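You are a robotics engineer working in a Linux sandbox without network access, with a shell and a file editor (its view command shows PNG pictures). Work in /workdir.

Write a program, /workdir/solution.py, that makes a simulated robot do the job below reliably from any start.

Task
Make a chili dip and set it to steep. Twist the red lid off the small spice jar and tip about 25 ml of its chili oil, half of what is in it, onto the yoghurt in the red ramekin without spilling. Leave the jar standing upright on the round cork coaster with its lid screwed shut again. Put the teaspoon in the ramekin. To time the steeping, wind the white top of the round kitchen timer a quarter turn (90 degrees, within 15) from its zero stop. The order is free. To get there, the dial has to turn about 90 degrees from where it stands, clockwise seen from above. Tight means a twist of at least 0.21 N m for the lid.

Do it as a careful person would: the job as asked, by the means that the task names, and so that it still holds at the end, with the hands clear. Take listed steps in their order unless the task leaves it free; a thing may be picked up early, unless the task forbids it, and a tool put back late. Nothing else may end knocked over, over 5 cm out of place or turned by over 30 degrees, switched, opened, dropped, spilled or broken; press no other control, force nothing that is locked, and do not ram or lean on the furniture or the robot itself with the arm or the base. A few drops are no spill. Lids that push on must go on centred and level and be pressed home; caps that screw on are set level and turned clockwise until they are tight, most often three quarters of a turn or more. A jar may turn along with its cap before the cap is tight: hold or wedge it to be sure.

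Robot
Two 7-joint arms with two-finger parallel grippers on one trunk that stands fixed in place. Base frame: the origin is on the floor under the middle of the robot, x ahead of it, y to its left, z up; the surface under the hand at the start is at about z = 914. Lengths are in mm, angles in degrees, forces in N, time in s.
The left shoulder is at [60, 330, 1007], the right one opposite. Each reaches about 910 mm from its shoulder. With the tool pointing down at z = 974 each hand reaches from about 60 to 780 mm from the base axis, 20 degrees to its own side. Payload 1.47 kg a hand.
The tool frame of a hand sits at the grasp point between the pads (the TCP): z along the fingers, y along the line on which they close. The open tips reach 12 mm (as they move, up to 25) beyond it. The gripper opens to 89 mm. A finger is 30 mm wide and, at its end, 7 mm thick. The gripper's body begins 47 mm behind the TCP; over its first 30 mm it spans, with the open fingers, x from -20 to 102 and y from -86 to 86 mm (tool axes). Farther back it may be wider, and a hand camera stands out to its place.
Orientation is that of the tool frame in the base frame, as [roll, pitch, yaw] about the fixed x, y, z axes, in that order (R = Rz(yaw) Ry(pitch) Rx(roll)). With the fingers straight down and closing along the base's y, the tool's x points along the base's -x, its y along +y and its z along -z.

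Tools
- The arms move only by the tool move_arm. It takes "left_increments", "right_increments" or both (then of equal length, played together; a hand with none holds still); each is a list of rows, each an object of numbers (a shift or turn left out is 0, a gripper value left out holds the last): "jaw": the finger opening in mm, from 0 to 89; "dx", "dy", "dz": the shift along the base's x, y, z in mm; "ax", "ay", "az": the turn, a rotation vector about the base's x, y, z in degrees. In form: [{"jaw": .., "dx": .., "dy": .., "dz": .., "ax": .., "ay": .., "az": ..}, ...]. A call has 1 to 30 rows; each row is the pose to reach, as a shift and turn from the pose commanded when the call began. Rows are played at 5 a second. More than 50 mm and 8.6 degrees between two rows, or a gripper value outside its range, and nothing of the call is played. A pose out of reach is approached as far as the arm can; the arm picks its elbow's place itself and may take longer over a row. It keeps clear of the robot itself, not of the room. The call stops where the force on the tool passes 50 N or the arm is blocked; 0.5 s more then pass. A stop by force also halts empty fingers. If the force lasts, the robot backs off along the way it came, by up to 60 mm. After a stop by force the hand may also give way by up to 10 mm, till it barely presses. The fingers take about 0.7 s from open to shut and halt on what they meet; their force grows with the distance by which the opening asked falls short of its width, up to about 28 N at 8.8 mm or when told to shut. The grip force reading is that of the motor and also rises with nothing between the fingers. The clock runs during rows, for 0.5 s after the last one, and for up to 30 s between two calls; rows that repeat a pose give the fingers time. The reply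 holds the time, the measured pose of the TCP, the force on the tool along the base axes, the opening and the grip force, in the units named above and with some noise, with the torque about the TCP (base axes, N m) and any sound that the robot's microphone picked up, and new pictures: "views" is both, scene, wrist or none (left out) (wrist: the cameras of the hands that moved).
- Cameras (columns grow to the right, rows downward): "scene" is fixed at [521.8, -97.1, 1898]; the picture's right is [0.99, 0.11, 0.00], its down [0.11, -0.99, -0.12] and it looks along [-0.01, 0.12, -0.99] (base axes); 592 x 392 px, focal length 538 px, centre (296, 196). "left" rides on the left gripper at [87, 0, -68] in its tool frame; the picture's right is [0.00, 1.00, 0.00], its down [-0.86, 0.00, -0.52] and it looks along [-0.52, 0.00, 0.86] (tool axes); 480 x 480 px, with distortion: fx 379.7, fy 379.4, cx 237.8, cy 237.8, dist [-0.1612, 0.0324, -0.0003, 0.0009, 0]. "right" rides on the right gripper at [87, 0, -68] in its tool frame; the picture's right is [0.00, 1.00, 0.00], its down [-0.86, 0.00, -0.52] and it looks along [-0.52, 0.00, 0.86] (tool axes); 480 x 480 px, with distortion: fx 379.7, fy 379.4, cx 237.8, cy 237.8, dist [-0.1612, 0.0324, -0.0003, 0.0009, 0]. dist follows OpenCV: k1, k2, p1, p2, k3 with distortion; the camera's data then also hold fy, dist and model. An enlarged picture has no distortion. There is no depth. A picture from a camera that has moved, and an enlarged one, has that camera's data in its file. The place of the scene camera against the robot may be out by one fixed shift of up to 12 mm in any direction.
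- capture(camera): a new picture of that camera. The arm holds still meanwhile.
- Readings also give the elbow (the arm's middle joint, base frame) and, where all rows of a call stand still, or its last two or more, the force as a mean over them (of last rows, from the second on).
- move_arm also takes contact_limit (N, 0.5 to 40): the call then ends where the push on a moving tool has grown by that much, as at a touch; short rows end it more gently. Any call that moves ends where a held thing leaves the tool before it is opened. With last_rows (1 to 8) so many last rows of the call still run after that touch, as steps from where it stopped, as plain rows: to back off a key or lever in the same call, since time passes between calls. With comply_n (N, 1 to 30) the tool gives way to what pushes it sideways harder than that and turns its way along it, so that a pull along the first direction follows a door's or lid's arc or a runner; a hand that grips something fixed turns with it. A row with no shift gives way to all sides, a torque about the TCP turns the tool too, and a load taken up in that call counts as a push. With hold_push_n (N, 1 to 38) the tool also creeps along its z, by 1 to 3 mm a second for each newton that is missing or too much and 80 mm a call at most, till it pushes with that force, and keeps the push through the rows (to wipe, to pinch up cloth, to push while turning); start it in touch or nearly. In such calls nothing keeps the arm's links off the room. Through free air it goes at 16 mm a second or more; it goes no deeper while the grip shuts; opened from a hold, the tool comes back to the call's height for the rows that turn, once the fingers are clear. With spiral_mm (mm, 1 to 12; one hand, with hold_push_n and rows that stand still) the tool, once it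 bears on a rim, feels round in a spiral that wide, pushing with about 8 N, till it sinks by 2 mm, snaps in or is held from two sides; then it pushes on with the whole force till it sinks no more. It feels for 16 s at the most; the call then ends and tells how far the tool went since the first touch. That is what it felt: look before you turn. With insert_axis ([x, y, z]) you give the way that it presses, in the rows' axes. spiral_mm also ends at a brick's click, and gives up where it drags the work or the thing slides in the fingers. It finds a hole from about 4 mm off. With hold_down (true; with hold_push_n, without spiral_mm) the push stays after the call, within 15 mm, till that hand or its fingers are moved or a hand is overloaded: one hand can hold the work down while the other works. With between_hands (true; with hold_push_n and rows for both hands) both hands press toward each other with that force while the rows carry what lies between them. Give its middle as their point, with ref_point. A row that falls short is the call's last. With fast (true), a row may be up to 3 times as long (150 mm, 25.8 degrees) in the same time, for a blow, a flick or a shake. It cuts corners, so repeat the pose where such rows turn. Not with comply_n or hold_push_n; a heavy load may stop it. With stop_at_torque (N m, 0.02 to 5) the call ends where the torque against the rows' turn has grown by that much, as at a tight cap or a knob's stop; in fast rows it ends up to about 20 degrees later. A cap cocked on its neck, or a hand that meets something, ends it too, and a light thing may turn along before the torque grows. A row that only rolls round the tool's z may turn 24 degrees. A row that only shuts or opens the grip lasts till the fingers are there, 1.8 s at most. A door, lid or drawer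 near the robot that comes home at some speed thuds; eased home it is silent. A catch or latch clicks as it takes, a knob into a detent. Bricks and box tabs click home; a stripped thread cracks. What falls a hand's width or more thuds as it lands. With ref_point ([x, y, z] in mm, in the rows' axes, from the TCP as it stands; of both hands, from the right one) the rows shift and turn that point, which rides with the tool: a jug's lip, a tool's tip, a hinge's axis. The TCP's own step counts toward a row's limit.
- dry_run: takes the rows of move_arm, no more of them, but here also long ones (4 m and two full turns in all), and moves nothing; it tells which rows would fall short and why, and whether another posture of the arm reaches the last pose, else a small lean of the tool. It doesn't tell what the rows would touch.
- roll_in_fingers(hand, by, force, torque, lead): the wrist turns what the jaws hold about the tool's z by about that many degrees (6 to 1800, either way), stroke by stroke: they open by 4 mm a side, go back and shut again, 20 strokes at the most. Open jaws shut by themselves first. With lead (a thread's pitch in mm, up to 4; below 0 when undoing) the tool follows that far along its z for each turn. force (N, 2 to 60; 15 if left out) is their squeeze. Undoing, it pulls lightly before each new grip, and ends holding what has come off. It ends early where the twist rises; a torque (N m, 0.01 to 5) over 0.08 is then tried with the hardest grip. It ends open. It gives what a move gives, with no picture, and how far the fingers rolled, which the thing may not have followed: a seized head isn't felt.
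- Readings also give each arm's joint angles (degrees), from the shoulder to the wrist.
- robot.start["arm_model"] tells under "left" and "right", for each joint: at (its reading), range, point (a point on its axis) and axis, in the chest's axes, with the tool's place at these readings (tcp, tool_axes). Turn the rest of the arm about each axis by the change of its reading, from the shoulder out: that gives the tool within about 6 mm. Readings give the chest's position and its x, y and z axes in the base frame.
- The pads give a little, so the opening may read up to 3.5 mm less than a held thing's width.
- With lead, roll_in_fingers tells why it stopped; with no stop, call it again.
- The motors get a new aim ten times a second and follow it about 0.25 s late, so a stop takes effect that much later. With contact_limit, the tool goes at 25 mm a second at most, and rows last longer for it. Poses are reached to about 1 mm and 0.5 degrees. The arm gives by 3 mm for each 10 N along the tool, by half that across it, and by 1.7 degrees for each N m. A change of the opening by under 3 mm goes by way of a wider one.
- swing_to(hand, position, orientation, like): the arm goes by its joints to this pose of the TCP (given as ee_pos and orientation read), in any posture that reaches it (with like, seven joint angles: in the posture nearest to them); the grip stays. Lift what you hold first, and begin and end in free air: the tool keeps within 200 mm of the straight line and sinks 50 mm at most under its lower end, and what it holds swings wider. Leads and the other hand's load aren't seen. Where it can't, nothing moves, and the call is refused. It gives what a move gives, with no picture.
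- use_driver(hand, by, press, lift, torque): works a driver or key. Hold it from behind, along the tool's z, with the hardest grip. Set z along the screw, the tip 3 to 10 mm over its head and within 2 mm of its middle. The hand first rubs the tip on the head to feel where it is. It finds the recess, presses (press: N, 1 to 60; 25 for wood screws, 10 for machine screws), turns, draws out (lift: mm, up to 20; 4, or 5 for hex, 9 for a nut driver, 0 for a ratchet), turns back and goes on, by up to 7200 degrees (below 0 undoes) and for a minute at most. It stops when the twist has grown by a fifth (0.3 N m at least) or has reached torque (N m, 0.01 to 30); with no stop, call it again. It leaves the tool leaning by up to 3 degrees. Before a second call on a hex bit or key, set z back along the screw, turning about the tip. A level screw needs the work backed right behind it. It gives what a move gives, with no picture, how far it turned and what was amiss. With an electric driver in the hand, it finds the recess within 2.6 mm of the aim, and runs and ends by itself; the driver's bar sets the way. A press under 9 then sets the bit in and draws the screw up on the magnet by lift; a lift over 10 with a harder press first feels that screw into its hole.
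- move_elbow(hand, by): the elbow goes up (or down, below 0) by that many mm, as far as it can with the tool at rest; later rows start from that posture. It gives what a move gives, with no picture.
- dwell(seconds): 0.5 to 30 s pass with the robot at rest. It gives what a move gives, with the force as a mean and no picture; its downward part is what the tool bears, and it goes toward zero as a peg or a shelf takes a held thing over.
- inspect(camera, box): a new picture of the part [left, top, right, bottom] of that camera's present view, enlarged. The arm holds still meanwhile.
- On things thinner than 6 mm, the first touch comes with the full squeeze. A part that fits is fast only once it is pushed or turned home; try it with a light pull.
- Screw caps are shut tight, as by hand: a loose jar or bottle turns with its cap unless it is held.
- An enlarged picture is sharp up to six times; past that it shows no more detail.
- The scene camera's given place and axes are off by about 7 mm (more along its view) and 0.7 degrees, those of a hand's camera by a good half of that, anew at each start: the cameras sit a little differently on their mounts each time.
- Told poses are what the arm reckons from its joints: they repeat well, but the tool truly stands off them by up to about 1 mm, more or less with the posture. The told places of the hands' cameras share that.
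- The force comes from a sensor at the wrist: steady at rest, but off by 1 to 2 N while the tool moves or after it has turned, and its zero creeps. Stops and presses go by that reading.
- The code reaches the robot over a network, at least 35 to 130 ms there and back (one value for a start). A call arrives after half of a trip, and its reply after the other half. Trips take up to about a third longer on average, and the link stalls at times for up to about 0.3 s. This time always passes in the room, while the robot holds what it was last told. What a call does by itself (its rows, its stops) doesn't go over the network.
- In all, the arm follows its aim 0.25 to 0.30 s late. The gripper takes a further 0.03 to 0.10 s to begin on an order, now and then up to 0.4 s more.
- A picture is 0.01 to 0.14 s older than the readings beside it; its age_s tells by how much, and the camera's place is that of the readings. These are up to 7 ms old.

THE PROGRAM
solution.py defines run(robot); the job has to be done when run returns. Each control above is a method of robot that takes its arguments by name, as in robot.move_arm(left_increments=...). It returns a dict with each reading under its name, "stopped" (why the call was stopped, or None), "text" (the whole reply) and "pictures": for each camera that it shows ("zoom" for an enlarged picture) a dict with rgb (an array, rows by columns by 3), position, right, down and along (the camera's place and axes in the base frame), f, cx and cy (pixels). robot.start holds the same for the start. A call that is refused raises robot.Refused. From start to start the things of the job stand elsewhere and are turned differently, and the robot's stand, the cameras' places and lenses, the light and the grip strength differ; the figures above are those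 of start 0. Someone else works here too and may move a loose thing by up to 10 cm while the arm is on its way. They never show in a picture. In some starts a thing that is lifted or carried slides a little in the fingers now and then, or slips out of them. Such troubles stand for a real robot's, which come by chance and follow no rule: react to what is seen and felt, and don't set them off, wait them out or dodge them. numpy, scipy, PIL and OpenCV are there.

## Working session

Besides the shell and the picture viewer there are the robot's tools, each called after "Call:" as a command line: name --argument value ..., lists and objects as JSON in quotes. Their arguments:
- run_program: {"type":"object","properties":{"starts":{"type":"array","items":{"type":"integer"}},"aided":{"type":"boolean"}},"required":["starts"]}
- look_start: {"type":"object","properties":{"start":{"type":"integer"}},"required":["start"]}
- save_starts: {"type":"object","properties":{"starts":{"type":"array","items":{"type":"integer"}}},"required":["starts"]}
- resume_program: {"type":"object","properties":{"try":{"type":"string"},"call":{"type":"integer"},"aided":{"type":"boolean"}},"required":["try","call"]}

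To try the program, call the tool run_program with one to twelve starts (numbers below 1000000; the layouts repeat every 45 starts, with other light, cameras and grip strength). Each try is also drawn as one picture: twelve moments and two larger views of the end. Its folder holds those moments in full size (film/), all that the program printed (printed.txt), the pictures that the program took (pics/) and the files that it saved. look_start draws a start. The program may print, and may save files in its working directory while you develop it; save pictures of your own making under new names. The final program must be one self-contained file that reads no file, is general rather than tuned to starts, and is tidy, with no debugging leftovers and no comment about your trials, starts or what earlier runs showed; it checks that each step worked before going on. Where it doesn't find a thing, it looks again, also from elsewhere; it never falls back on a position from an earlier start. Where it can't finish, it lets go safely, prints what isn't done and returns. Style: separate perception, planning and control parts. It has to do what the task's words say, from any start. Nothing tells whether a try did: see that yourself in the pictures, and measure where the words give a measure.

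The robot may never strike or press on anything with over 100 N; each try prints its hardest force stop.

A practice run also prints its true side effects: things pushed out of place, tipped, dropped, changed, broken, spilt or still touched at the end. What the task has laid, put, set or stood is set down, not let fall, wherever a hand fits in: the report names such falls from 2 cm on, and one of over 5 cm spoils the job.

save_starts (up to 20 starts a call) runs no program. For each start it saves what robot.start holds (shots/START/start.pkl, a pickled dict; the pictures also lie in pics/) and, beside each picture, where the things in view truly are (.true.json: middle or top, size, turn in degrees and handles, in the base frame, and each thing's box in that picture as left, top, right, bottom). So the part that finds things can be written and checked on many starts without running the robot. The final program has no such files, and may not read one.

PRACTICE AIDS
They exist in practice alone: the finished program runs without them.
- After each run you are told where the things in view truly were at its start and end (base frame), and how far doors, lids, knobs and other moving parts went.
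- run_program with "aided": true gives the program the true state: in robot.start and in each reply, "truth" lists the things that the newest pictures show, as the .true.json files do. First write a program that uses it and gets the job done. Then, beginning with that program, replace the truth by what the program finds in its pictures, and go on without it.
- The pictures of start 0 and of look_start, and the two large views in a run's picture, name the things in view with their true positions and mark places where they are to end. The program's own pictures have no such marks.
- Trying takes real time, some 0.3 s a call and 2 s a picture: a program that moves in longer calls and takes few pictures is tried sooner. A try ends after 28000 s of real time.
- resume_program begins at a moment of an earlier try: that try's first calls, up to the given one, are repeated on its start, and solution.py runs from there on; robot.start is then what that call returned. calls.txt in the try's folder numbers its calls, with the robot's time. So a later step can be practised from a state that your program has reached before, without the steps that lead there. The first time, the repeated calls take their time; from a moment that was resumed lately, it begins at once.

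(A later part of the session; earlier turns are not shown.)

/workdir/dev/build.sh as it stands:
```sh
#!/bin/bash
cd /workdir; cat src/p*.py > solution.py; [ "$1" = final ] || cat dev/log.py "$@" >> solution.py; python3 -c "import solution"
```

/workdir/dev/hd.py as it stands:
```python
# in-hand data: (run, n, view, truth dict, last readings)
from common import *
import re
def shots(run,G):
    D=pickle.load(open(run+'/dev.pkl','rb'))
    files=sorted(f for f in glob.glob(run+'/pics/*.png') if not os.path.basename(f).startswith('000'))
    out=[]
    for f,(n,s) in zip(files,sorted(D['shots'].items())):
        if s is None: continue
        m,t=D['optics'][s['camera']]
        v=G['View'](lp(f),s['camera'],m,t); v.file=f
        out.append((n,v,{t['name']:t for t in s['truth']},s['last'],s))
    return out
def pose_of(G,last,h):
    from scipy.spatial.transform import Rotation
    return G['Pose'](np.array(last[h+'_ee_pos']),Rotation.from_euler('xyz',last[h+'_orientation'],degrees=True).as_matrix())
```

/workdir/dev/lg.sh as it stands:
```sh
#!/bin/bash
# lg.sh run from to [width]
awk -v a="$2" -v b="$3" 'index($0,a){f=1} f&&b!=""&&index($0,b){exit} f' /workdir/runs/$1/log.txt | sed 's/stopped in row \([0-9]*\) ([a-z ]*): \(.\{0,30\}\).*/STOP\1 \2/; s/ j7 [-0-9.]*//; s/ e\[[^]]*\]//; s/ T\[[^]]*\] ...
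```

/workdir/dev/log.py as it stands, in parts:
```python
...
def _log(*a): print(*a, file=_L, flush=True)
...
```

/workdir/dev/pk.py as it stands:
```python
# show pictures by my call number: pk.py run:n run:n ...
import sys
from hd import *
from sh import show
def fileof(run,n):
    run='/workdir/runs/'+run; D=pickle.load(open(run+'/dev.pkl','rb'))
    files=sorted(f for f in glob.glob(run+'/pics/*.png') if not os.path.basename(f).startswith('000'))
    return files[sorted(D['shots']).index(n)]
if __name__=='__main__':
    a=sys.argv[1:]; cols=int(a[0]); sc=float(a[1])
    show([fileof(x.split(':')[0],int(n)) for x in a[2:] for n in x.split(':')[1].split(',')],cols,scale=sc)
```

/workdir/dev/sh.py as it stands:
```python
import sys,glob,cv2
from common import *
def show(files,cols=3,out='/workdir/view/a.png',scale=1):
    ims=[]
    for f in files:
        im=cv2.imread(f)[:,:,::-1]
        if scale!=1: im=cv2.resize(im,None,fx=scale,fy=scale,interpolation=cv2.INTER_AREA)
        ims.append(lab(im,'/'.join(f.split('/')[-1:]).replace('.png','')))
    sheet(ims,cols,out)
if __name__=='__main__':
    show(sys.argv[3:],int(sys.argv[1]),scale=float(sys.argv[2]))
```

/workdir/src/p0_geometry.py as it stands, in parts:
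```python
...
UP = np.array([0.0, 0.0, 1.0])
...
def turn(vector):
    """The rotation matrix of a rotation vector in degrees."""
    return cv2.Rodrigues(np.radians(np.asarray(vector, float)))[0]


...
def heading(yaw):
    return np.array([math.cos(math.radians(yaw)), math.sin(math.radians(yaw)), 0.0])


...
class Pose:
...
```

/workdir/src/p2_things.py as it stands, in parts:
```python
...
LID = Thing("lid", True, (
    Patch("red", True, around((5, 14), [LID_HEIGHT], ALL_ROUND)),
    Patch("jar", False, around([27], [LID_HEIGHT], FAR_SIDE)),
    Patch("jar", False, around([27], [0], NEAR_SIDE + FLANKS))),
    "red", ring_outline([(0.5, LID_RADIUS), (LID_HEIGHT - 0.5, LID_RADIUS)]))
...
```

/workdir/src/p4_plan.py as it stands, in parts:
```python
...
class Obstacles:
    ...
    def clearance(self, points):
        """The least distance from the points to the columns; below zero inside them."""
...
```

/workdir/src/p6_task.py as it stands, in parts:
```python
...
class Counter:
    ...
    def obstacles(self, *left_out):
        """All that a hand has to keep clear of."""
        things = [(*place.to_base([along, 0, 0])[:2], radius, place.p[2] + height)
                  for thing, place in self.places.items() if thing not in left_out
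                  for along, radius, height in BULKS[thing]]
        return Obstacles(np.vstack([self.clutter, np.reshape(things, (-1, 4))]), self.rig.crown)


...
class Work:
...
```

View /workdir/view/a.png

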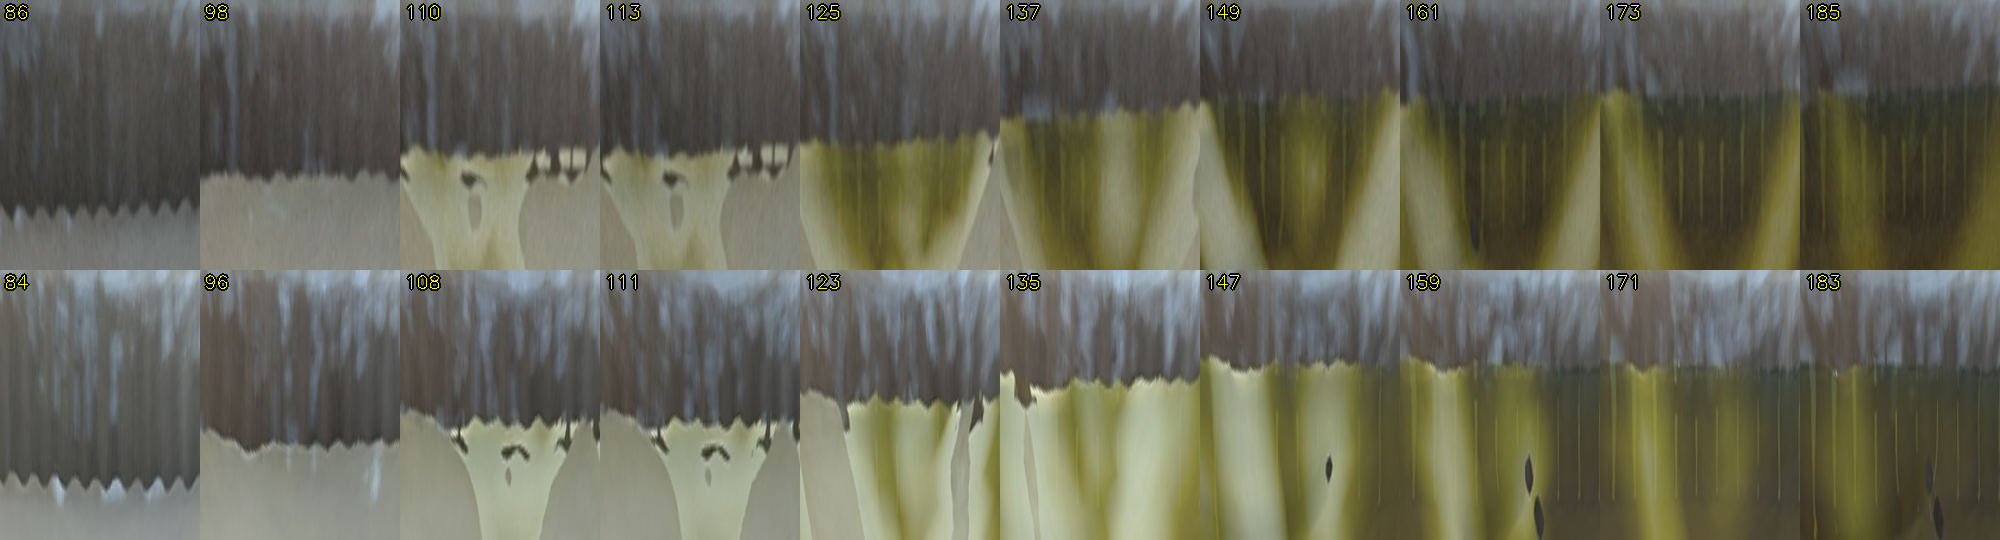

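```bash
cd /workdir && cat > dev/stale.py <<'EOF'


_ap = Work.approach; _done = set()
def _approach(self, thing, options_for, looks):
    c = self.counter
    key = (thing.name, type(self).__name__)
    if key not in _done and thing in c.places and thing is not LID:
        _done.add(key); rng = np.random.default_rng(int(abs(c.places[thing].p).sum() * 10)); old = c.places[thing]
        for _ in range(50):
            p = old.p + rng.uniform(80, 100) * heading(rng.uniform(0, 360))
            if 290 < p[0] < 700 and c.obstacles(thing).clearance(p[None] + 5 * UP) > 60:
                c.places[thing] = Pose(p, turn([0, 0, rng.uniform(-60, 60)]) @ old.R); print('stale', thing.name, p - old.p); _log('! stale x', thing.name, p - old.p); break
    return _ap(self, thing, options_for, looks)
Work.approach = _approach
EOF
dev/build.sh dev/stale.py; rm -f log.txt
```

```text
(no output)
```

Call:
run_program --starts '[1,7,16,21,31]' --aided true

```text
start 1: the program ran to its end; ended at 560 s after 319 calls; force stops 0; side effects: none; picture: runs/033_start1/film.png
truly, at the start (base frame, mm): spice jar middle [366.0, -103.0, 964.0], turned -118.0 degrees; ramekin middle [332.0, 4.0, 937.0], turned -137.0 degrees; coaster middle [660.0, 153.0, 917.0], turned 13.0 degrees; teaspoon middle [419.0, -269.0, 921.0], turned -1.0 degrees; dial middle [532.0, 0.0, 962.0], turned to 0.0 degrees (shut 0.0, open 355.0); lid middle [366.0, -103.0, 1008.0], turned -118.0 degrees; kitchen timer middle [532.0, 0.0, 931.0], turned -69.0 degrees; grass leaves middle [596.0, 358.0, 1092.0], turned to 1.4 degrees (shut -85.0, open 70.0); grass leaves middle [644.0, 327.0, 1073.0], turned to 0.3 degrees (shut -85.0, open 70.0); succulent middle [600.0, -320.0,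 966.0], turned 20.0 degrees; grass leaves middle [675.0, 370.0, 1157.0], turned to 0.0 degrees (shut -85.0, open 70.0); grass leaves middle [655.0, 400.0, 1160.0], turned to 0.0 degrees (shut -85.0, open 70.0); grass leaves middle [621.0, 431.0, 1154.0], turned to 0.8 degrees (shut -85.0, open 70.0); grass leaves middle [598.0, 439.0, 1108.0], turned to 0.8 degrees (shut -85.0, open 70.0); grass leaves middle [717.0, 327.0, 1084.0], turned to 0.1 degrees (shut -85.0, open 70.0); grass leaves middle [730.0, 333.0, 1124.0], turned to 0.2 degrees (shut -85.0, open 70.0)
truly, at the end (base frame, mm): spice jar middle [660.0, 153.0, 970.0], turned -79.0 degrees; coaster middle [660.0, 153.0, 917.0], turned 13.0 degrees; dial middle [532.0, 0.0, 962.0], turned to 93.6 degrees (shut 0.0, open 355.0); grass leaves middle [598.0, 439.0, 1108.0], turned to 0.8 degrees (shut -85.0, open 70.0); grass leaves middle [596.0, 358.0, 1092.0], turned to 1.4 degrees (shut -85.0, open 70.0); grass leaves middle [621.0, 431.0, 1154.0], turned to 0.8 degrees (shut -85.0, open 70.0); grass leaves middle [655.0, 400.0, 1160.0], turned to 0.0 degrees (shut -85.0, open 70.0); grass leaves middle [675.0, 370.0, 1157.0], turned to 0.0 degrees (shut -85.0, open 70.0); grass leaves middle [644.0, 327.0, 1073.0], turned to 0.3 degrees (shut -85.0, open 70.0); measuring jug middle [600.0, -530.0, 986.0], turned 100.0 degrees
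truly, parts that move: dial turns from 0 (shut) to 355 (open) degrees: 0 at the start, 0 to 95.2 on the way, 93.6 at the end; grass leaves turns from -85 (shut) to 70 (open) degrees: 1.4 at the start, 0 to 1.4 on the way, 0 at the end; grass leaves turns from -85 (shut) to 70 (open) degrees: 0.3 at the start, 0 to 0.3 on the way, 0.3 at the end; grass leaves turns from -85 (shut) to 70 (open) degrees: 0.8 at the start, 0.8 to 0.8 on the way, 0.8 at the end; grass leaves turns from -85 (shut) to 70 (open) degrees: 0.1 at the start, 0.1 to 0.2 on the way, 0.2 at the end; grass leaves turns from -85 (shut) to 70 (open) degrees: 0 at the start, 0 to 0.1 on the way, 0 at the end; grass leaves turns from -85 (shut) to 70 (open) degrees: 0.1 at the start, 0.1 to 0.1 on the way, 0.1 at the end; grass leaves turns from -85 (shut) to 70 (open) degrees: 0 at the start, 0 to 0 on the way, 0 at the end
stale jar [-22.2 -76.9   0. ]
Trouble: the jar slipped out of the left hand
stale ramekin [ 49.7 -68.8   0. ]
stale coaster [-39.4 -70.8   0. ]
stale teaspoon [-67.2 -62.7   0. ]
stale ramekin [96.9 18.6  0. ]
stale timer [-29.5  78.6   0. ]
The chili dip is steeping.
sim time 560.3 calls 319 cpu 16

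start 7: the program ran to its end; ended at 881 s after 496 calls; force stops 0; side effects: none; picture: runs/033_start7/film.png
truly, at the start (base frame, mm): spice jar middle [411.0, 230.0, 964.0], turned -31.0 degrees; ramekin middle [421.0, 97.0, 937.0], turned -40.0 degrees; coaster middle [677.0, 219.0, 917.0], turned -170.0 degrees; teaspoon middle [655.0, -112.0, 921.0], turned 171.0 degrees; dial middle [620.0, 32.0, 962.0], turned to 0.0 degrees (shut 0.0, open 355.0); lid middle [411.0, 230.0, 1008.0], turned -31.0 degrees; kitchen timer middle [620.0, 32.0, 931.0], turned -152.0 degrees; grass leaves middle [646.0, 408.0, 1092.0], turned to 1.4 degrees (shut -85.0, open 70.0); grass leaves middle [648.0, 489.0, 1108.0], turned to 0.8 degrees (shut -85.0, open 70.0); grass leaves middle [694.0, 377.0, 1073.0], turned to 0.3 degrees (shut -85.0, open 70.0); top peninsula stack drawer middle [490.0, 40.0, 771.0], slid to 0.0 (shut 0.0, open 380.0)
truly, at the end (base frame, mm): spice jar middle [677.0, 219.0, 970.0], turned -9.0 degrees; ramekin middle [421.0, 97.0, 937.0], turned -40.0 degrees; coaster middle [677.0, 219.0, 917.0], turned -170.0 degrees; teaspoon middle [455.0, 97.0, 956.0], turned -180.0 degrees; dial middle [620.0, 32.0, 962.0], turned to 90.7 degrees (shut 0.0, open 355.0); grass leaves middle [646.0, 408.0, 1092.0], turned to 1.4 degrees (shut -85.0, open 70.0); grass leaves middle [648.0, 489.0, 1108.0], turned to 0.8 degrees (shut -85.0, open 70.0)
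truly, parts that move: dial turns from 0 (shut) to 355 (open) degrees: 0 at the start, 0 to 94.2 on the way, 90.7 at the end; grass leaves turns from -85 (shut) to 70 (open) degrees: 1.4 at the start, 0 to 1.4 on the way, 1.4 at the end; grass leaves turns from -85 (shut) to 70 (open) degrees: 0.8 at the start, 0.8 to 0.8 on the way, 0.8 at the end; grass leaves turns from -85 (shut) to 70 (open) degrees: 0.3 at the start, 0 to 0.3 on the way, 0.3 at the end; top peninsula stack drawer slides from 0 (shut) to 380 (open) mm: 0 at the start, 0 to 0 on the way, 0 at the end; grass leaves turns from -85 (shut) to 70 (open) degrees: 0.2 at the start, 0.1 to 0.2 on the way, 0.2 at the end; grass leaves turns from -85 (shut) to 70 (open) degrees: 0 at the start, 0 to 0.1 on the way, 0.1 at the end; grass leaves turns from -85 (shut) to 70 (open) degrees: 0.1 at the start, 0.1 to 0.1 on the way, 0.1 at the end
stale jar [-82.9 -45.5   0. ]
Trouble: the jar slipped out of the left hand
stale ramekin [ 0.2 84.1  0. ]
Trouble: the lid slipped out of the left hand
Trouble: the lid slipped out of the left hand
stale coaster [-40.9  70.3   0. ]
stale teaspoon [-79.9 -33.9   0. ]
stale ramekin [-56.6  70.1   0. ]
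stale timer [-67.5  57.7   0. ]
The chili dip is steeping.
sim time 880.5 calls 496 cpu 20

start 16: the program ran to its end; ended at 1724 s after 1061 calls; force stops 0; side effects: none; picture: runs/033_start16/film.png
truly, at the start (base frame, mm): spice jar middle [424.0, -32.0, 964.0], turned -79.0 degrees; ramekin middle [395.0, -375.0, 937.0], turned -44.0 degrees; coaster middle [702.0, 157.0, 917.0], turned -177.0 degrees; teaspoon middle [602.0, 6.0, 921.0], turned -36.0 degrees; dial middle [275.0, 64.0, 962.0], turned to 0.0 degrees (shut 0.0, open 355.0); lid middle [424.0, -32.0, 1008.0], turned -79.0 degrees; kitchen timer middle [275.0, 64.0, 931.0], turned 126.0 degrees; grass leaves middle [596.0, 308.0, 1092.0], turned to 1.4 degrees (shut -85.0, open 70.0); grass leaves middle [644.0, 277.0, 1073.0], turned to 0.3 degrees (shut -85.0, open 70.0); succulent middle [600.0, -370.0, 966.0], turned 20.0 degrees; top peninsula stack drawer middle [440.0, -60.0, 771.0], slid to 0.0 (shut 0.0, open 380.0); grass leaves middle [598.0, 389.0, 1108.0], turned to 0.8 degrees (shut -85.0, open 70.0)
truly, at the end (base frame, mm): spice jar middle [702.0, 157.0, 970.0], turned 104.0 degrees; ramekin middle [395.0, -375.0, 937.0], turned -44.0 degrees; coaster middle [702.0, 157.0, 917.0], turned -178.0 degrees; teaspoon middle [395.0, -407.0, 956.0], turned 89.0 degrees; dial middle [275.0, 64.0, 962.0], turned to 92.7 degrees (shut 0.0, open 355.0); grass leaves middle [598.0, 389.0, 1108.0], turned to 0.8 degrees (shut -85.0, open 70.0); grass leaves middle [621.0, 381.0, 1154.0], turned to 0.8 degrees (shut -85.0, open 70.0); grass leaves middle [596.0, 308.0, 1092.0], turned to 1.4 degrees (shut -85.0, open 70.0); grass leaves middle [655.0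, 350.0, 1160.0], turned to 0.0 degrees (shut -85.0, open 70.0); grass leaves middle [675.0, 320.0, 1157.0], turned to 0.0 degrees (shut -85.0, open 70.0); grass leaves middle [644.0, 277.0, 1073.0], turned to 0.3 degrees (shut -85.0, open 70.0); succulent middle [600.0, -370.0, 966.0], turned 20.0 degrees
truly, parts that move: dial turns from 0 (shut) to 355 (open) degrees: 0 at the start, 0 to 95.6 on the way, 92.7 at the end; grass leaves turns from -85 (shut) to 70 (open) degrees: 1.4 at the start, 0 to 1.4 on the way, 0 at the end; grass leaves turns from -85 (shut) to 70 (open) degrees: 0.3 at the start, 0 to 0.3 on the way, 0.3 at the end; top peninsula stack drawer slides from 0 (shut) to 380 (open) mm: 0 at the start, 0 to 0 on the way, 0 at the end; grass leaves turns from -85 (shut) to 70 (open) degrees: 0.8 at the start, 0.8 to 0.8 on the way, 0.8 at the end; grass leaves turns from -85 (shut) to 70 (open) degrees: 0 at the start, 0 to 0 on the way, 0 at the end; grass leaves turns from -85 (shut) to 70 (open) degrees: 0.1 at the start, 0.1 to 0.2 on the way, 0.1 at the end; grass leaves turns from -85 (shut) to 70 (open) degrees: 0 at the start, 0 to 0.1 on the way, 0 at the end
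stale jar [-78.  -38.5   0. ]
stale ramekin [ 35.5 -72.8   0. ]
stale coaster [-46.2 -68.8   0. ]
stale teaspoon [-82. -17.   0.]
stale ramekin [-73.6  47.    0. ]
Trouble: the left hand could not reach its pose
Trouble: the teaspoon could not be approached
Trouble: the teaspoon could not be approached
Trouble: the teaspoon could not be approached
stale timer [ 60.2 -67.1   0. ]
Trouble: no pose within reach was found
Not done: putting the teaspoon in the ramekin
sim time 1723.6 calls 1061 cpu 62

start 21: the program ran to its end; ended at 583 s after 326 calls; force stops 0; side effects: none; picture: runs/033_start21/film.png
truly, at the start (base frame, mm): spice jar middle [329.0, 91.0, 964.0], turned 57.0 degrees; ramekin middle [337.0, -193.0, 937.0], turned 28.0 degrees; coaster middle [594.0, 132.0, 917.0], turned -54.0 degrees; teaspoon middle [623.0, -184.0, 921.0], turned -27.0 degrees; dial middle [436.0, 115.0, 962.0], turned to 0.0 degrees (shut 0.0, open 355.0); lid middle [329.0, 91.0, 1008.0], turned 57.0 degrees; kitchen timer middle [436.0, 115.0, 931.0], turned -7.0 degrees; grass leaves middle [596.0, 358.0, 1092.0], turned to 1.4 degrees (shut -85.0, open 70.0); grass leaves middle [644.0, 327.0, 1073.0], turned to 0.3 degrees (shut -85.0, open 70.0); grass leaves middle [675.0, 370.0, 1157.0], turned to 0.0 degrees (shut -85.0, open 70.0); grass leaves middle [621.0, 431.0, 1154.0], turned to 0.8 degrees (shut -85.0, open 70.0); grass leaves middle [598.0, 439.0, 1108.0], turned to 0.8 degrees (shut -85.0, open 70.0); grass leaves middle [655.0, 400.0, 1160.0], turned to 0.0 degrees (shut -85.0, open 70.0); grass leaves middle [717.0, 327.0, 1084.0], turned to 0.1 degrees (shut -85.0, open 70.0); grass leaves middle [730.0, 333.0, 1124.0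], turned to 0.2 degrees (shut -85.0, open 70.0); grass leaves middle [734.0, 339.0, 1118.0], turned to 0.0 degrees (shut -85.0, open 70.0)
truly, at the end (base frame, mm): spice jar middle [593.0, 132.0, 970.0], turned 88.0 degrees; ramekin middle [337.0, -193.0, 937.0], turned 28.0 degrees; coaster middle [594.0, 132.0, 917.0], turned -54.0 degrees; teaspoon middle [304.0, -192.0, 956.0], turned 14.0 degrees; dial middle [436.0, 114.0, 962.0], turned to 93.3 degrees (shut 0.0, open 355.0); grass leaves middle [598.0, 439.0, 1108.0], turned to 0.8 degrees (shut -85.0, open 70.0); grass leaves middle [596.0, 358.0, 1092.0], turned to 1.4 degrees (shut -85.0, open 70.0); grass leaves middle [621.0, 431.0, 1154.0], turned to 0.8 degrees (shut -85.0, open 70.0); grass leaves middle [655.0, 400.0, 1160.0], turned to 0.0 degrees (shut -85.0, open 70.0); grass leaves middle [675.0, 370.0, 1157.0], turned to 0.0 degrees (shut -85.0, open 70.0); grass leaves middle [644.0, 327.0, 1073.0], turned to 0.3 degrees (shut -85.0, open 70.0); grass leaves middle [674.0, 464.0, 1125.0], turned to 0.0 degrees (shut -85.0, open 70.0); grass leaves middle [668.0, 490.0, 1105.0], turned to 0.0 degrees (shut -85.0, open 70.0); measuring jug middle [600.0, -530.0, 986.0], turned 100.0 degrees
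truly, parts that move: dial turns from 0 (shut) to 355 (open) degrees: 0 at the start, 0 to 95.3 on the way, 93.3 at the end; grass leaves turns from -85 (shut) to 70 (open) degrees: 1.4 at the start, 0 to 1.4 on the way, 0 at the end; grass leaves turns from -85 (shut) to 70 (open) degrees: 0.3 at the start, 0 to 0.3 on the way, 0.3 at the end; grass leaves turns from -85 (shut) to 70 (open) degrees: 0.8 at the start, 0.8 to 0.8 on the way, 0.8 at the end; grass leaves turns from -85 (shut) to 70 (open) degrees: 0.1 at the start, 0.1 to 0.2 on the way, 0.2 at the end; grass leaves turns from -85 (shut) to 70 (open) degrees: 0 at the start, 0 to 0.1 on the way, 0 at the end; grass leaves turns from -85 (shut) to 70 (open) degrees: 0 at the start, 0 to 0 on the way, 0 at the end; grass leaves turns from -85 (shut) to 70 (open) degrees: 0.1 at the start, 0.1 to 0.1 on the way, 0.1 at the end
stale jar [ 10.6 -95.    0. ]
stale ramekin [15.  78.6  0. ]
stale coaster [36.4 74.2  0. ]
stale teaspoon [-68.   47.5   0. ]
Trouble: the teaspoon slipped out of the left hand
stale ramekin [-34.8  85.4   0. ]
stale timer [ 52.5 -77.2   0. ]
The chili dip is steeping.
sim time 582.9 calls 326 cpu 18

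start 31: the program ran to its end; ended at 431 s after 244 calls; force stops 0; side effects: none; picture: runs/033_start31/film.png
truly, at the start (base frame, mm): spice jar middle [414.0, -116.0, 964.0], turned 78.0 degrees; ramekin middle [314.0, -113.0, 937.0], turned 61.0 degrees; coaster middle [622.0, 135.0, 917.0], turned 68.0 degrees; teaspoon middle [646.0, -232.0, 921.0], turned 126.0 degrees; dial middle [319.0, 63.0, 962.0], turned to 0.0 degrees (shut 0.0, open 355.0); lid middle [414.0, -116.0, 1008.0], turned 78.0 degrees; kitchen timer middle [319.0, 63.0, 931.0], turned -120.0 degrees; grass leaves middle [596.0, 308.0, 1092.0], turned to 1.4 degrees (shut -85.0, open 70.0); grass leaves middle [644.0, 277.0, 1073.0], turned to 0.3 degrees (shut -85.0, open 70.0); succulent middle [600.0, -370.0, 966.0], turned 20.0 degrees
truly, at the end (base frame, mm): spice jar middle [622.0, 136.0, 970.0], turned 133.0 degrees; ramekin middle [314.0, -113.0, 937.0], turned 61.0 degrees; coaster middle [622.0, 135.0, 917.0], turned 68.0 degrees; teaspoon middle [345.0, -112.0, 956.0], turned -180.0 degrees; dial middle [318.0, 63.0, 962.0], turned to 94.0 degrees (shut 0.0, open 355.0); grass leaves middle [598.0, 389.0, 1108.0], turned to 0.8 degrees (shut -85.0, open 70.0); grass leaves middle [621.0, 381.0, 1154.0], turned to 0.8 degrees (shut -85.0, open 70.0); grass leaves middle [596.0, 308.0, 1092.0], turned to 1.4 degrees (shut -85.0, open 70.0); grass leaves middle [655.0, 350.0, 1160.0], turned to 0.0 degrees (shut -85.0, open 70.0); grass leaves middle [675.0, 320.0, 1157.0], turned to 0.0 degrees (shut -85.0, open 70.0); grass leaves middle [674.0, 414.0, 1125.0], turned to 0.0 degrees (shut -85.0, open 70.0); grass leaves middle [668.0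, 440.0, 1105.0], turned to 0.0 degrees (shut -85.0, open 70.0); grass leaves middle [644.0, 277.0, 1073.0], turned to 0.3 degrees (shut -85.0, open 70.0); succulent middle [600.0, -370.0, 966.0], turned 20.0 degrees
truly, parts that move: dial turns from 0 (shut) to 355 (open) degrees: 0 at the start, 0 to 95.7 on the way, 94 at the end; grass leaves turns from -85 (shut) to 70 (open) degrees: 1.4 at the start, 0 to 1.4 on the way, 0 at the end; grass leaves turns from -85 (shut) to 70 (open) degrees: 0.3 at the start, 0 to 0.3 on the way, 0.3 at the end; grass leaves turns from -85 (shut) to 70 (open) degrees: 0.8 at the start, 0.8 to 0.8 on the way, 0.8 at the end; grass leaves turns from -85 (shut) to 70 (open) degrees: 0 at the start, 0 to 0 on the way, 0 at the end; grass leaves turns from -85 (shut) to 70 (open) degrees: 0.1 at the start, 0.1 to 0.2 on the way, 0.2 at the end; grass leaves turns from -85 (shut) to 70 (open) degrees: 0 at the start, 0 to 0.1 on the way, 0.1 at the end; grass leaves turns from -85 (shut) to 70 (open) degrees: 0.1 at the start, 0.1 to 0.1 on the way, 0.1 at the end
stale jar [37.2 79.6  0. ]
stale ramekin [ -5.4 -85.6   0. ]
stale coaster [77.5 35.9  0. ]
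stale teaspoon [-68.1  53.9   0. ]
stale ramekin [82. 52.  0.]
stale timer [-13.8  98.9   0. ]
The chili dip is steeping.
sim time 431.4 calls 244 cpu 15
```

```bash
cd /workdir; dev/lg.sh 033_start16 "> lower_into_ramekin" "" 210 | sed -n 1,95p
```

```text
> lower_into_ramekin(left)
! stale x ramekin [-73.6 47. 0. ]
> approach(ramekin, (.,.))
 209 dry left hand would fall short: row 20, 21, 22, 23, 24, 25, 26, 27, 28 (row 20: the arm would meet the other arm; short by 27.0 mm and 12.0 degrees; another posture
< choose = (left,opt(8 P[ 315.1 -362.9 997.2]y-105s[ -0. -42.1] w325 m75))
< clear_look(left, [ 324. -329.4 954. ], 55.00, [[ 0.3 1. 0. ] [ 1. -0.3 0. ] [ 0. 0. -1. ]]) = P[ 392.8 -267.5 1160.3]y-105s[ 15.7 -16.1]
 211 t381 l n30 p[401.5, -252.4, 1156.1] o[164.6, 15.2, 67.2] F[0.0, -0.2, -0.4] w8.4 j[47 29 20 55 -8 76]
 212 t382 l n3 p[392.9, -267.0, 1160.6] o[163.7, 15.9, 72.5] F[0.0, 0.0, -0.1] w8.4 j[ 51 30 18 53 -11 76]
 214 capture left t384
 held teaspoon in left off [-0. -0.3 -0.1] tilt 23 expected 23
< note(ramekin) = None
< note_near(ramekin) = None
> look_round(ramekin, left)
< clear_look(left, [ 384. -329.4 934. ], 110.00, [[ 0.3 0.9 0.2] [ 0.9 -0.2 -0.3] [-0.3 0.3 -0.9]]) = P[ 284.2 -207.5 1046.7]y-105s[ 15.7 -16.1]
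 216 t387 l n11 p[284.0, -207.1, 1046.3] o[163.7, 15.9, 72.5] F[-0.2, -0.1, -0.2] w8.4 j[ 48 4 21 108 -6 47]
 218 capture left t388
 held teaspoon in left off [ 0.2 -0.6 0.1] tilt 23 expected 23
< note(ramekin) = P[ 396. -376. 914.]
< note_near(ramekin) = P[ 396. -376. 914.]
< choose = (left,opt(74 P[ 396. -410.7 997.2]y-90s[ -0. -42.1] w335 m18))
< clear_look(left, [ 396. -376. 954.], 55.00, [[ 0. 1. 0.] [ 1. -0. 0.] [ 0. 0. -1.]]) = P[ 486.7 -233.3 1108.3]y-90s[ 12.5 -16.3]
 220 t392 l n13 p[487.7, -232.7, 1108.6] o[167.2, 16.0, 88.2] F[-0.4, -0.1, -0.1] w8.4 j[46 36 13 51 -9 73]
 222 capture left t393
 held teaspoon in left off [ 0.5 -1. -0.4] tilt 21 expected 20
< note(ramekin) = P[ 394.7 -375.4 914. ]
< note_near(ramekin) = P[ 394.7 -375.4 914. ]
 223 t396 l n15 p[394.2, -410.1, 1047.9] o[179.7, 42.7, 89.6] F[-0.2, 0.0, 0.0] w8.4 j[50 49 25 52 2 43]
 225 capture left t398
 held teaspoon in left off [ 0.1 -0.4 -0.5] tilt 43 expected 43
< note(ramekin) = None
< note_near(ramekin) = P[ 394.7 -375.4 914. ]
< approach = (left,P[ 394.7 -410. 997.2]y-90s[ -0. -42.1])
 226 t403 l n28 {'contact_limit': 1.5} p[394.9, -409.8, 999.2] o[-179.9, 42.1, 90.0] F[-0.1, 0.0, -0.2] w8.4 j[48 50 25 59 3 37] STOP26 the force on the tool changed 
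 227 t405 l n2 p[394.8, -409.8, 999.8] o[-179.9, 42.2, 89.9] F[0.0, -0.1, 0.0] w19.5 j[48 50 25 59 3 37]
 228 t406 l n5 p[394.7, -386.7, 1026.9] o[-179.9, 42.2, 89.9] F[0.4, -0.1, 0.0] w19.5 j[45 44 26 66 5 36]
 229 t408 l n2 p[394.6, -386.7, 1026.3] o[-179.9, 42.2, 89.9] F[0.1, 0.0, -0.1] w88.4 j[45 44 26 66 5 37]
> is_in_ramekin(left)
< clear_look(left, [ 394.7 -375.4 960. ], 100.00, [[-1. -0.3 0. ] [-0.3 1. 0. ] [ 0. 0. -1. ]]) = P[ 351.1 -335.5 1089.1]y15s[-22.3 -3.2]
 230 t413 l n30 p[380.6, -369.9, 1084.2] o[143.0, 14.8, -3.9] F[0.3, -0.2, -0.2] w88.4 j[48 60 40 24 -4 74] left hand out of reach, approached as far as the arm can: row 19 (row 19: the arm is stretched; short 
! is_in_ramekin Trouble('the left hand could not reach its pose')
> withdraw()
 231 t414 l n2 p[380.7, -369.7, 1084.6] o[143.1, 14.8, -3.9] F[0.2, 0.0, -0.2] w88.4 j[48 60 40 24 -4 74]
 232 t417 l n11 p[404.8, -310.5, 1162.0] o[137.5, 11.5, -5.1] F[0.4, -0.1, -0.5] w88.4 j[30 41 45 52 4 64]
 233 t422 l n26 p[269.7, 400.6, 1250.0] o[180.0, 0.1, -109.7] F[0.0, 0.1, 0.0] w88.4 j[-15 -36 -2 99 -1 116]
 234 t424 SWING_TO left p[269.2, 400.8, 1250.4] j[24.6, -39.9, -18.0, 98.6, -13.3, 119.3, -105.5]
 235 t425 r n1 p[269.9, -399.5, 1250.3] o[-179.7, 0.0, 110.2] F[0.2, 0.0, -0.2] w88.8 j[ 40 -43 -22 98 -18 122]
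> put_in_ramekin()
> tour()
 236 t426 r n1 p[269.9, -399.5, 1250.3] o[-179.7, 0.0, 110.2] F[0.2, -0.1, -0.2] w88.8 j[ 40 -43 -22 98 -18 122]
 237 t426 l n1 p[270.4, 400.5, 1250.3] o[179.9, 0.2, -110.1] F[-0.1, 0.3, 0.1] w88.4 j[ 25 -40 -18 98 -13 119]
 238 t430 l n13 p[419.8, 59.6, 1230.0] o[179.9, -4.9, -159.9] F[-0.4, 0.3, -0.1] w88.4 j[ 41 8 -8 63 5 113]
 240 capture left t431
 MOVED teaspoon [ 394. -401. 1015.] -> [ 395. -407. 956.] tilt 29
 241 t435 l n18 p[470.1, 169.7, 1249.5] o[179.8, -20.1, -79.8] F[0.3, -0.1, 0.0] w88.4 j[ 29 -7 -17 81 17 97]
 243 capture left t436
 244 t440 l n16 p[500.4, 120.2, 1260.2] o[179.8, -35.2, -15.0] F[0.5, 0.0, -0.3] w88.4 j[ 23 -19 4 102 -6 63]
 246 capture left t441
 247 t444 l n9 p[519.8, 300.5, 1300.4] o[-179.9, -35.2, 4.8] F[0.4, -0.2, -0.3] w88.4 j[ 13 -21 -4 96 -10 70]
 249 capture left t445
 250 t449 l n17 p[440.0, 250.5, 1240.1] o[179.9, -10.0, 69.8] F[0.3, 0.2, -0.2] w88.4 j[ 6 -9 11 82 -9 107]
 252 capture left t450
 253 t457 l n30 p[368.3, 314.4, 1231.9] o[-179.9, -2.2, -113.9] F[-0.1, 0.3, 0.1] w88.4 j[ 36 -26 -22 94 -8 110]
 254 t459 l n9 p[349.8, 330.3, 1229.6] o[180.0, -0.2, -159.9] F[0.1, 0.2, 0.2] w88.4 j[ 48 -32 -27 97 -15 112]
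 256 capture left t460
 257 t463 l n12 p[270.0, 400.2, 1249.4] o[-179.9, -0.1, -110.1] F[0.1, -0.1, 0.1] w88.4 j[ 29 -41 -19 99 -14 120]
 258 t466 r n13 p[419.5, -59.7, 1230.3] o[-179.7, -4.8, 160.2] F[0.3, 0.3, -0.2] w88.8 j[ 54 8 -24 62 7 113]
 260 capture right t468
 261 t472 r n18 p[469.8, -169.0, 1250.3] o[-179.7, -19.9, 80.2] F[0.1, -0.3, 0.0] w88.8 j[ 44 -7 -29 81 15 97]
 263 capture right t473
 264 t477 r n16 p[499.5, -119.1, 1260.0] o[-179.9, -34.8, 15.2] F[-0.1, -0.5, -0.1] w88.8 j[ 36 -19 -6 101 -12 64]
 266 capture right t478
 267 t480 r n9 p[519.5, -299.9, 1300.7] o[-179.9, -34.9, -4.8] F[-0.2, -0.5, -0.1] w88.8 j[ 29 -22 -15 96 -16 72]
 269 capture right t482
 270 t486 r n17 p[440.4, -250.0, 1240.4] o[-179.7, -9.9, -69.9] F[0.1, -0.7, 0.0] w88.8 j[ 21 -9 -2 82 -11 107]
 272 capture right t487
 273 t494 r n30 p[367.5, -314.0, 1231.9] o[-179.8, -2.1, 114.2] F[0.2, -0.2, -0.3] w88.8 j[ 54 -30 -31 94 -14 112]
 274 t496 r n9 p[349.6, -329.7, 1229.7] o[-179.8, -0.2, 160.0] F[0.6, 0.2, -0.2] w88.8 j[ 66 -38 -33 96 -22 116]
 276 capture right t497
 277 t500 r n12 p[269.8, -399.6, 1250.0] o[-179.8, 0.1, 110.2] F[0.3, -0.1, -0.1] w88.8 j[ 44 -44 -24 98 -20 123]
< tour = .
< note(teaspoon) = P[230.7 449.3 914. ]y91
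> pick_up()
> approach(teaspoon, (.,.))
< choose = (left,opt(0 P[231.1 429.3 938.8]y91s[0. 0.] w61 m421))
 279 t505 l n9 p[231.0, 429.2, 1068.1] o[-179.8, 0.1, -89.0] F[0.1, 0.2, -0.3] w88.4 j[ 15 -64 -22 141 -20 101]
 281 capture left t506
< note(teaspoon) = None
< note_near(teaspoon) = None
> look_round(teaspoon, left)
< clear_look(left, [290.7 449.3 934. ], 110.00, [[ 0. -1. -0.] [-1. -0. 0.] [ 0. -0. -1.]]) = P[ 291.3 417.9 1063.1]y91s[0. 0.]
 283 t508 l n6 p[291.4, 417.7, 1063.6] o[-179.9, 0.0, -88.9] F[0.0, 0.3, -0.1] w88.4 j[ 19 -52 -24 138 -19 92]
 285 capture left t509
< note(teaspoon) = None
< note_near(teaspoon) = None
< clear_look(left, [200.7 501.3 934. ], 110.00, [[ 0. -1. -0.] [-1. -0. 0.] [ 0. -0. -1.]]) = P[ 201.3 469.8 1063.1]y91s[0. 0.]
```

```bash
cd /workdir && grep -n "note(teaspoon) = P" runs/033_start16/log.txt | cut -c1-80 | awk '{print $4,$5,$6,$7}' | sort | uniq -c; dev/lg.sh 033_start16 "> wind()" "> grasp" 260 | sed -n 1,24p; cd dev; python3 pk.py 3 0.9 033_start16:256,281,285
```

```text
      1 P[230.4 453.2 914. ]y91z[
      1 P[230.5 448.8 914. ]y91z[
      1 P[230.5 449.1 914. ]y91z[
      1 P[230.5 449.2 914. ]y91z[
      1 P[230.5 451. 914. ]y91z[
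      1 P[230.6 449. 914. ]y92z[
      1 P[230.7 449.3 914. ]y91z[
      1 P[230.7 451. 914. ]y91z[
      1 P[230.8 448.8 914. ]y91z[
      1 P[230.8 450.4 914. ]y91z[
      1 P[230.9 448.9 914. ]y91z[
      1 P[230.9 451.4 914. ]y91z[
      1 P[231. 449.4 914. ]y91z[
      1 P[235.8 374.3 914. ]y94z[
      1 P[236. 370.1 914. ]y93z[
      1 P[236.1 371.4 914. ]y94z[
      1 P[236.2 370.5 914. ]y93z[
      1 P[236.2 370.6 914. ]y93z[
      1 P[236.3 372.8 914. ]y93z[
      1 P[601.5 6.5 914. ]y-36z[
      1 P[602. 6.7 914. ]y-36z[
      1 P[602.4 6.4 914. ]y-35z[
      1 P[602.7 6.6 914. ]y-36z[
> wind()
> turn_dial(96.00)
! stale x timer [ 60.2 -67.1 0. ]
> approach(timer, (.,.))
< choose = (right,opt(9 P[334.9 -1.4 975. ]y15s[0. 0.] w35 m224))
 1014 t1666 r n17 p[334.9, -0.4, 1070.1] o[-179.9, -0.1, -164.9] F[0.6, 0.1, -0.2] w88.8 j[ 57 -10 -7 110 -1 79]
 1016 capture right t1667
< note(coaster) = P[702.1 155.6 914. ]
< note_near(coaster) = P[702.1 155.6 914. ]
< note(jar) = None
< note_near(jar) = None
< note(timer) = P[275.7 64.4 914. ]
< note_near(timer) = P[275.7 64.4 914. ]
 1017 dry left hand would fall short: row 15, 16 (row 15: the arm would meet the other arm; short by 23.0 mm and 0.0 degrees; no clear posture reaches the last pose from 
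 1018 dry left hand would fall short: row 15, 16 (row 15: the arm would meet the other arm; short by 22.0 mm and 0.0 degrees; no clear posture reaches the last pose from 
 1019 dry left hand would fall short: row 15, 16 (row 15: the arm would meet the other arm; short by 20.0 mm and 0.0 degrees; no clear posture reaches the last pose from 
 1020 dry left hand would fall short: row 15, 16 (row 15: the arm would meet the other arm; short by 20.0 mm and 0.0 degrees; no clear posture reaches the last pose from 
 1021 dry left hand would fall short: row 16, 17 (row 16: the arm would meet the other arm; short by 20.0 mm and 0.0 degrees; no clear posture reaches the last pose from 
 1022 dry left hand would fall short: row 18, 19 (row 18: the arm would meet the other arm; short by 23.0 mm and 0.0 degrees; no clear posture reaches the last pose from 
 1023 dry left hand would fall short: row 19, 20, 21 (row 19: the arm would meet the other arm; short by 5.0 mm and 0.0 degrees; no clear posture reaches the last pose fr
 1024 dry left hand would fall short: row 21, 22, 23 (row 21: the arm would meet the other arm; short by 10.0 mm and 0.0 degrees; no clear posture reaches the last pose f
! choose Trouble('no pose within reach was found')
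> withdraw()
 1025 t1668 l n1 p[269.9, 400.1, 1250.0] o[179.8, 0.1, -110.0] F[-0.1, 0.6, 0.8] w88.4 j[ 29 -40 -19 98 -14 120]
```

View /workdir/view/a.png

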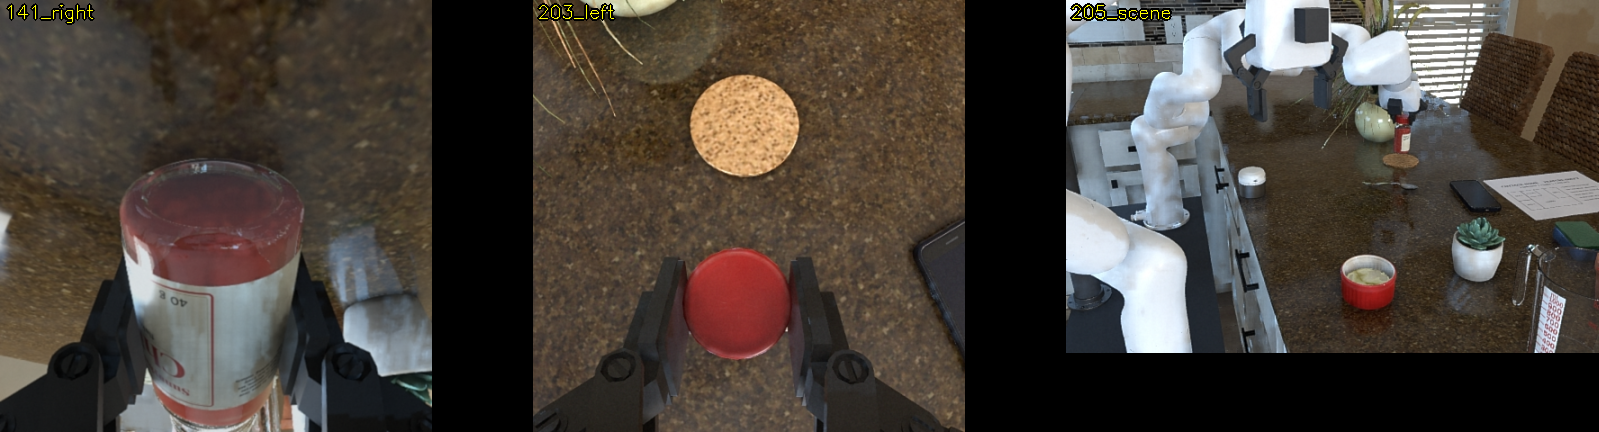

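```bash
cd /workdir/dev && sed -i "s|files=sorted(f for f in glob.glob(run+'/pics/\*.png') if not os.path.basename(f).startswith('000'))|files=sorted((f for f in glob.glob(run+'/pics/*.png') if not os.path.basename(f).startswith('000')),key=lambda f:int(os.path.basename(f).split('_')[0]))|" hd.py pk.py && python3 pk.py 3 0.9 033_start16:256,281,285
```

```text
(no output)
```

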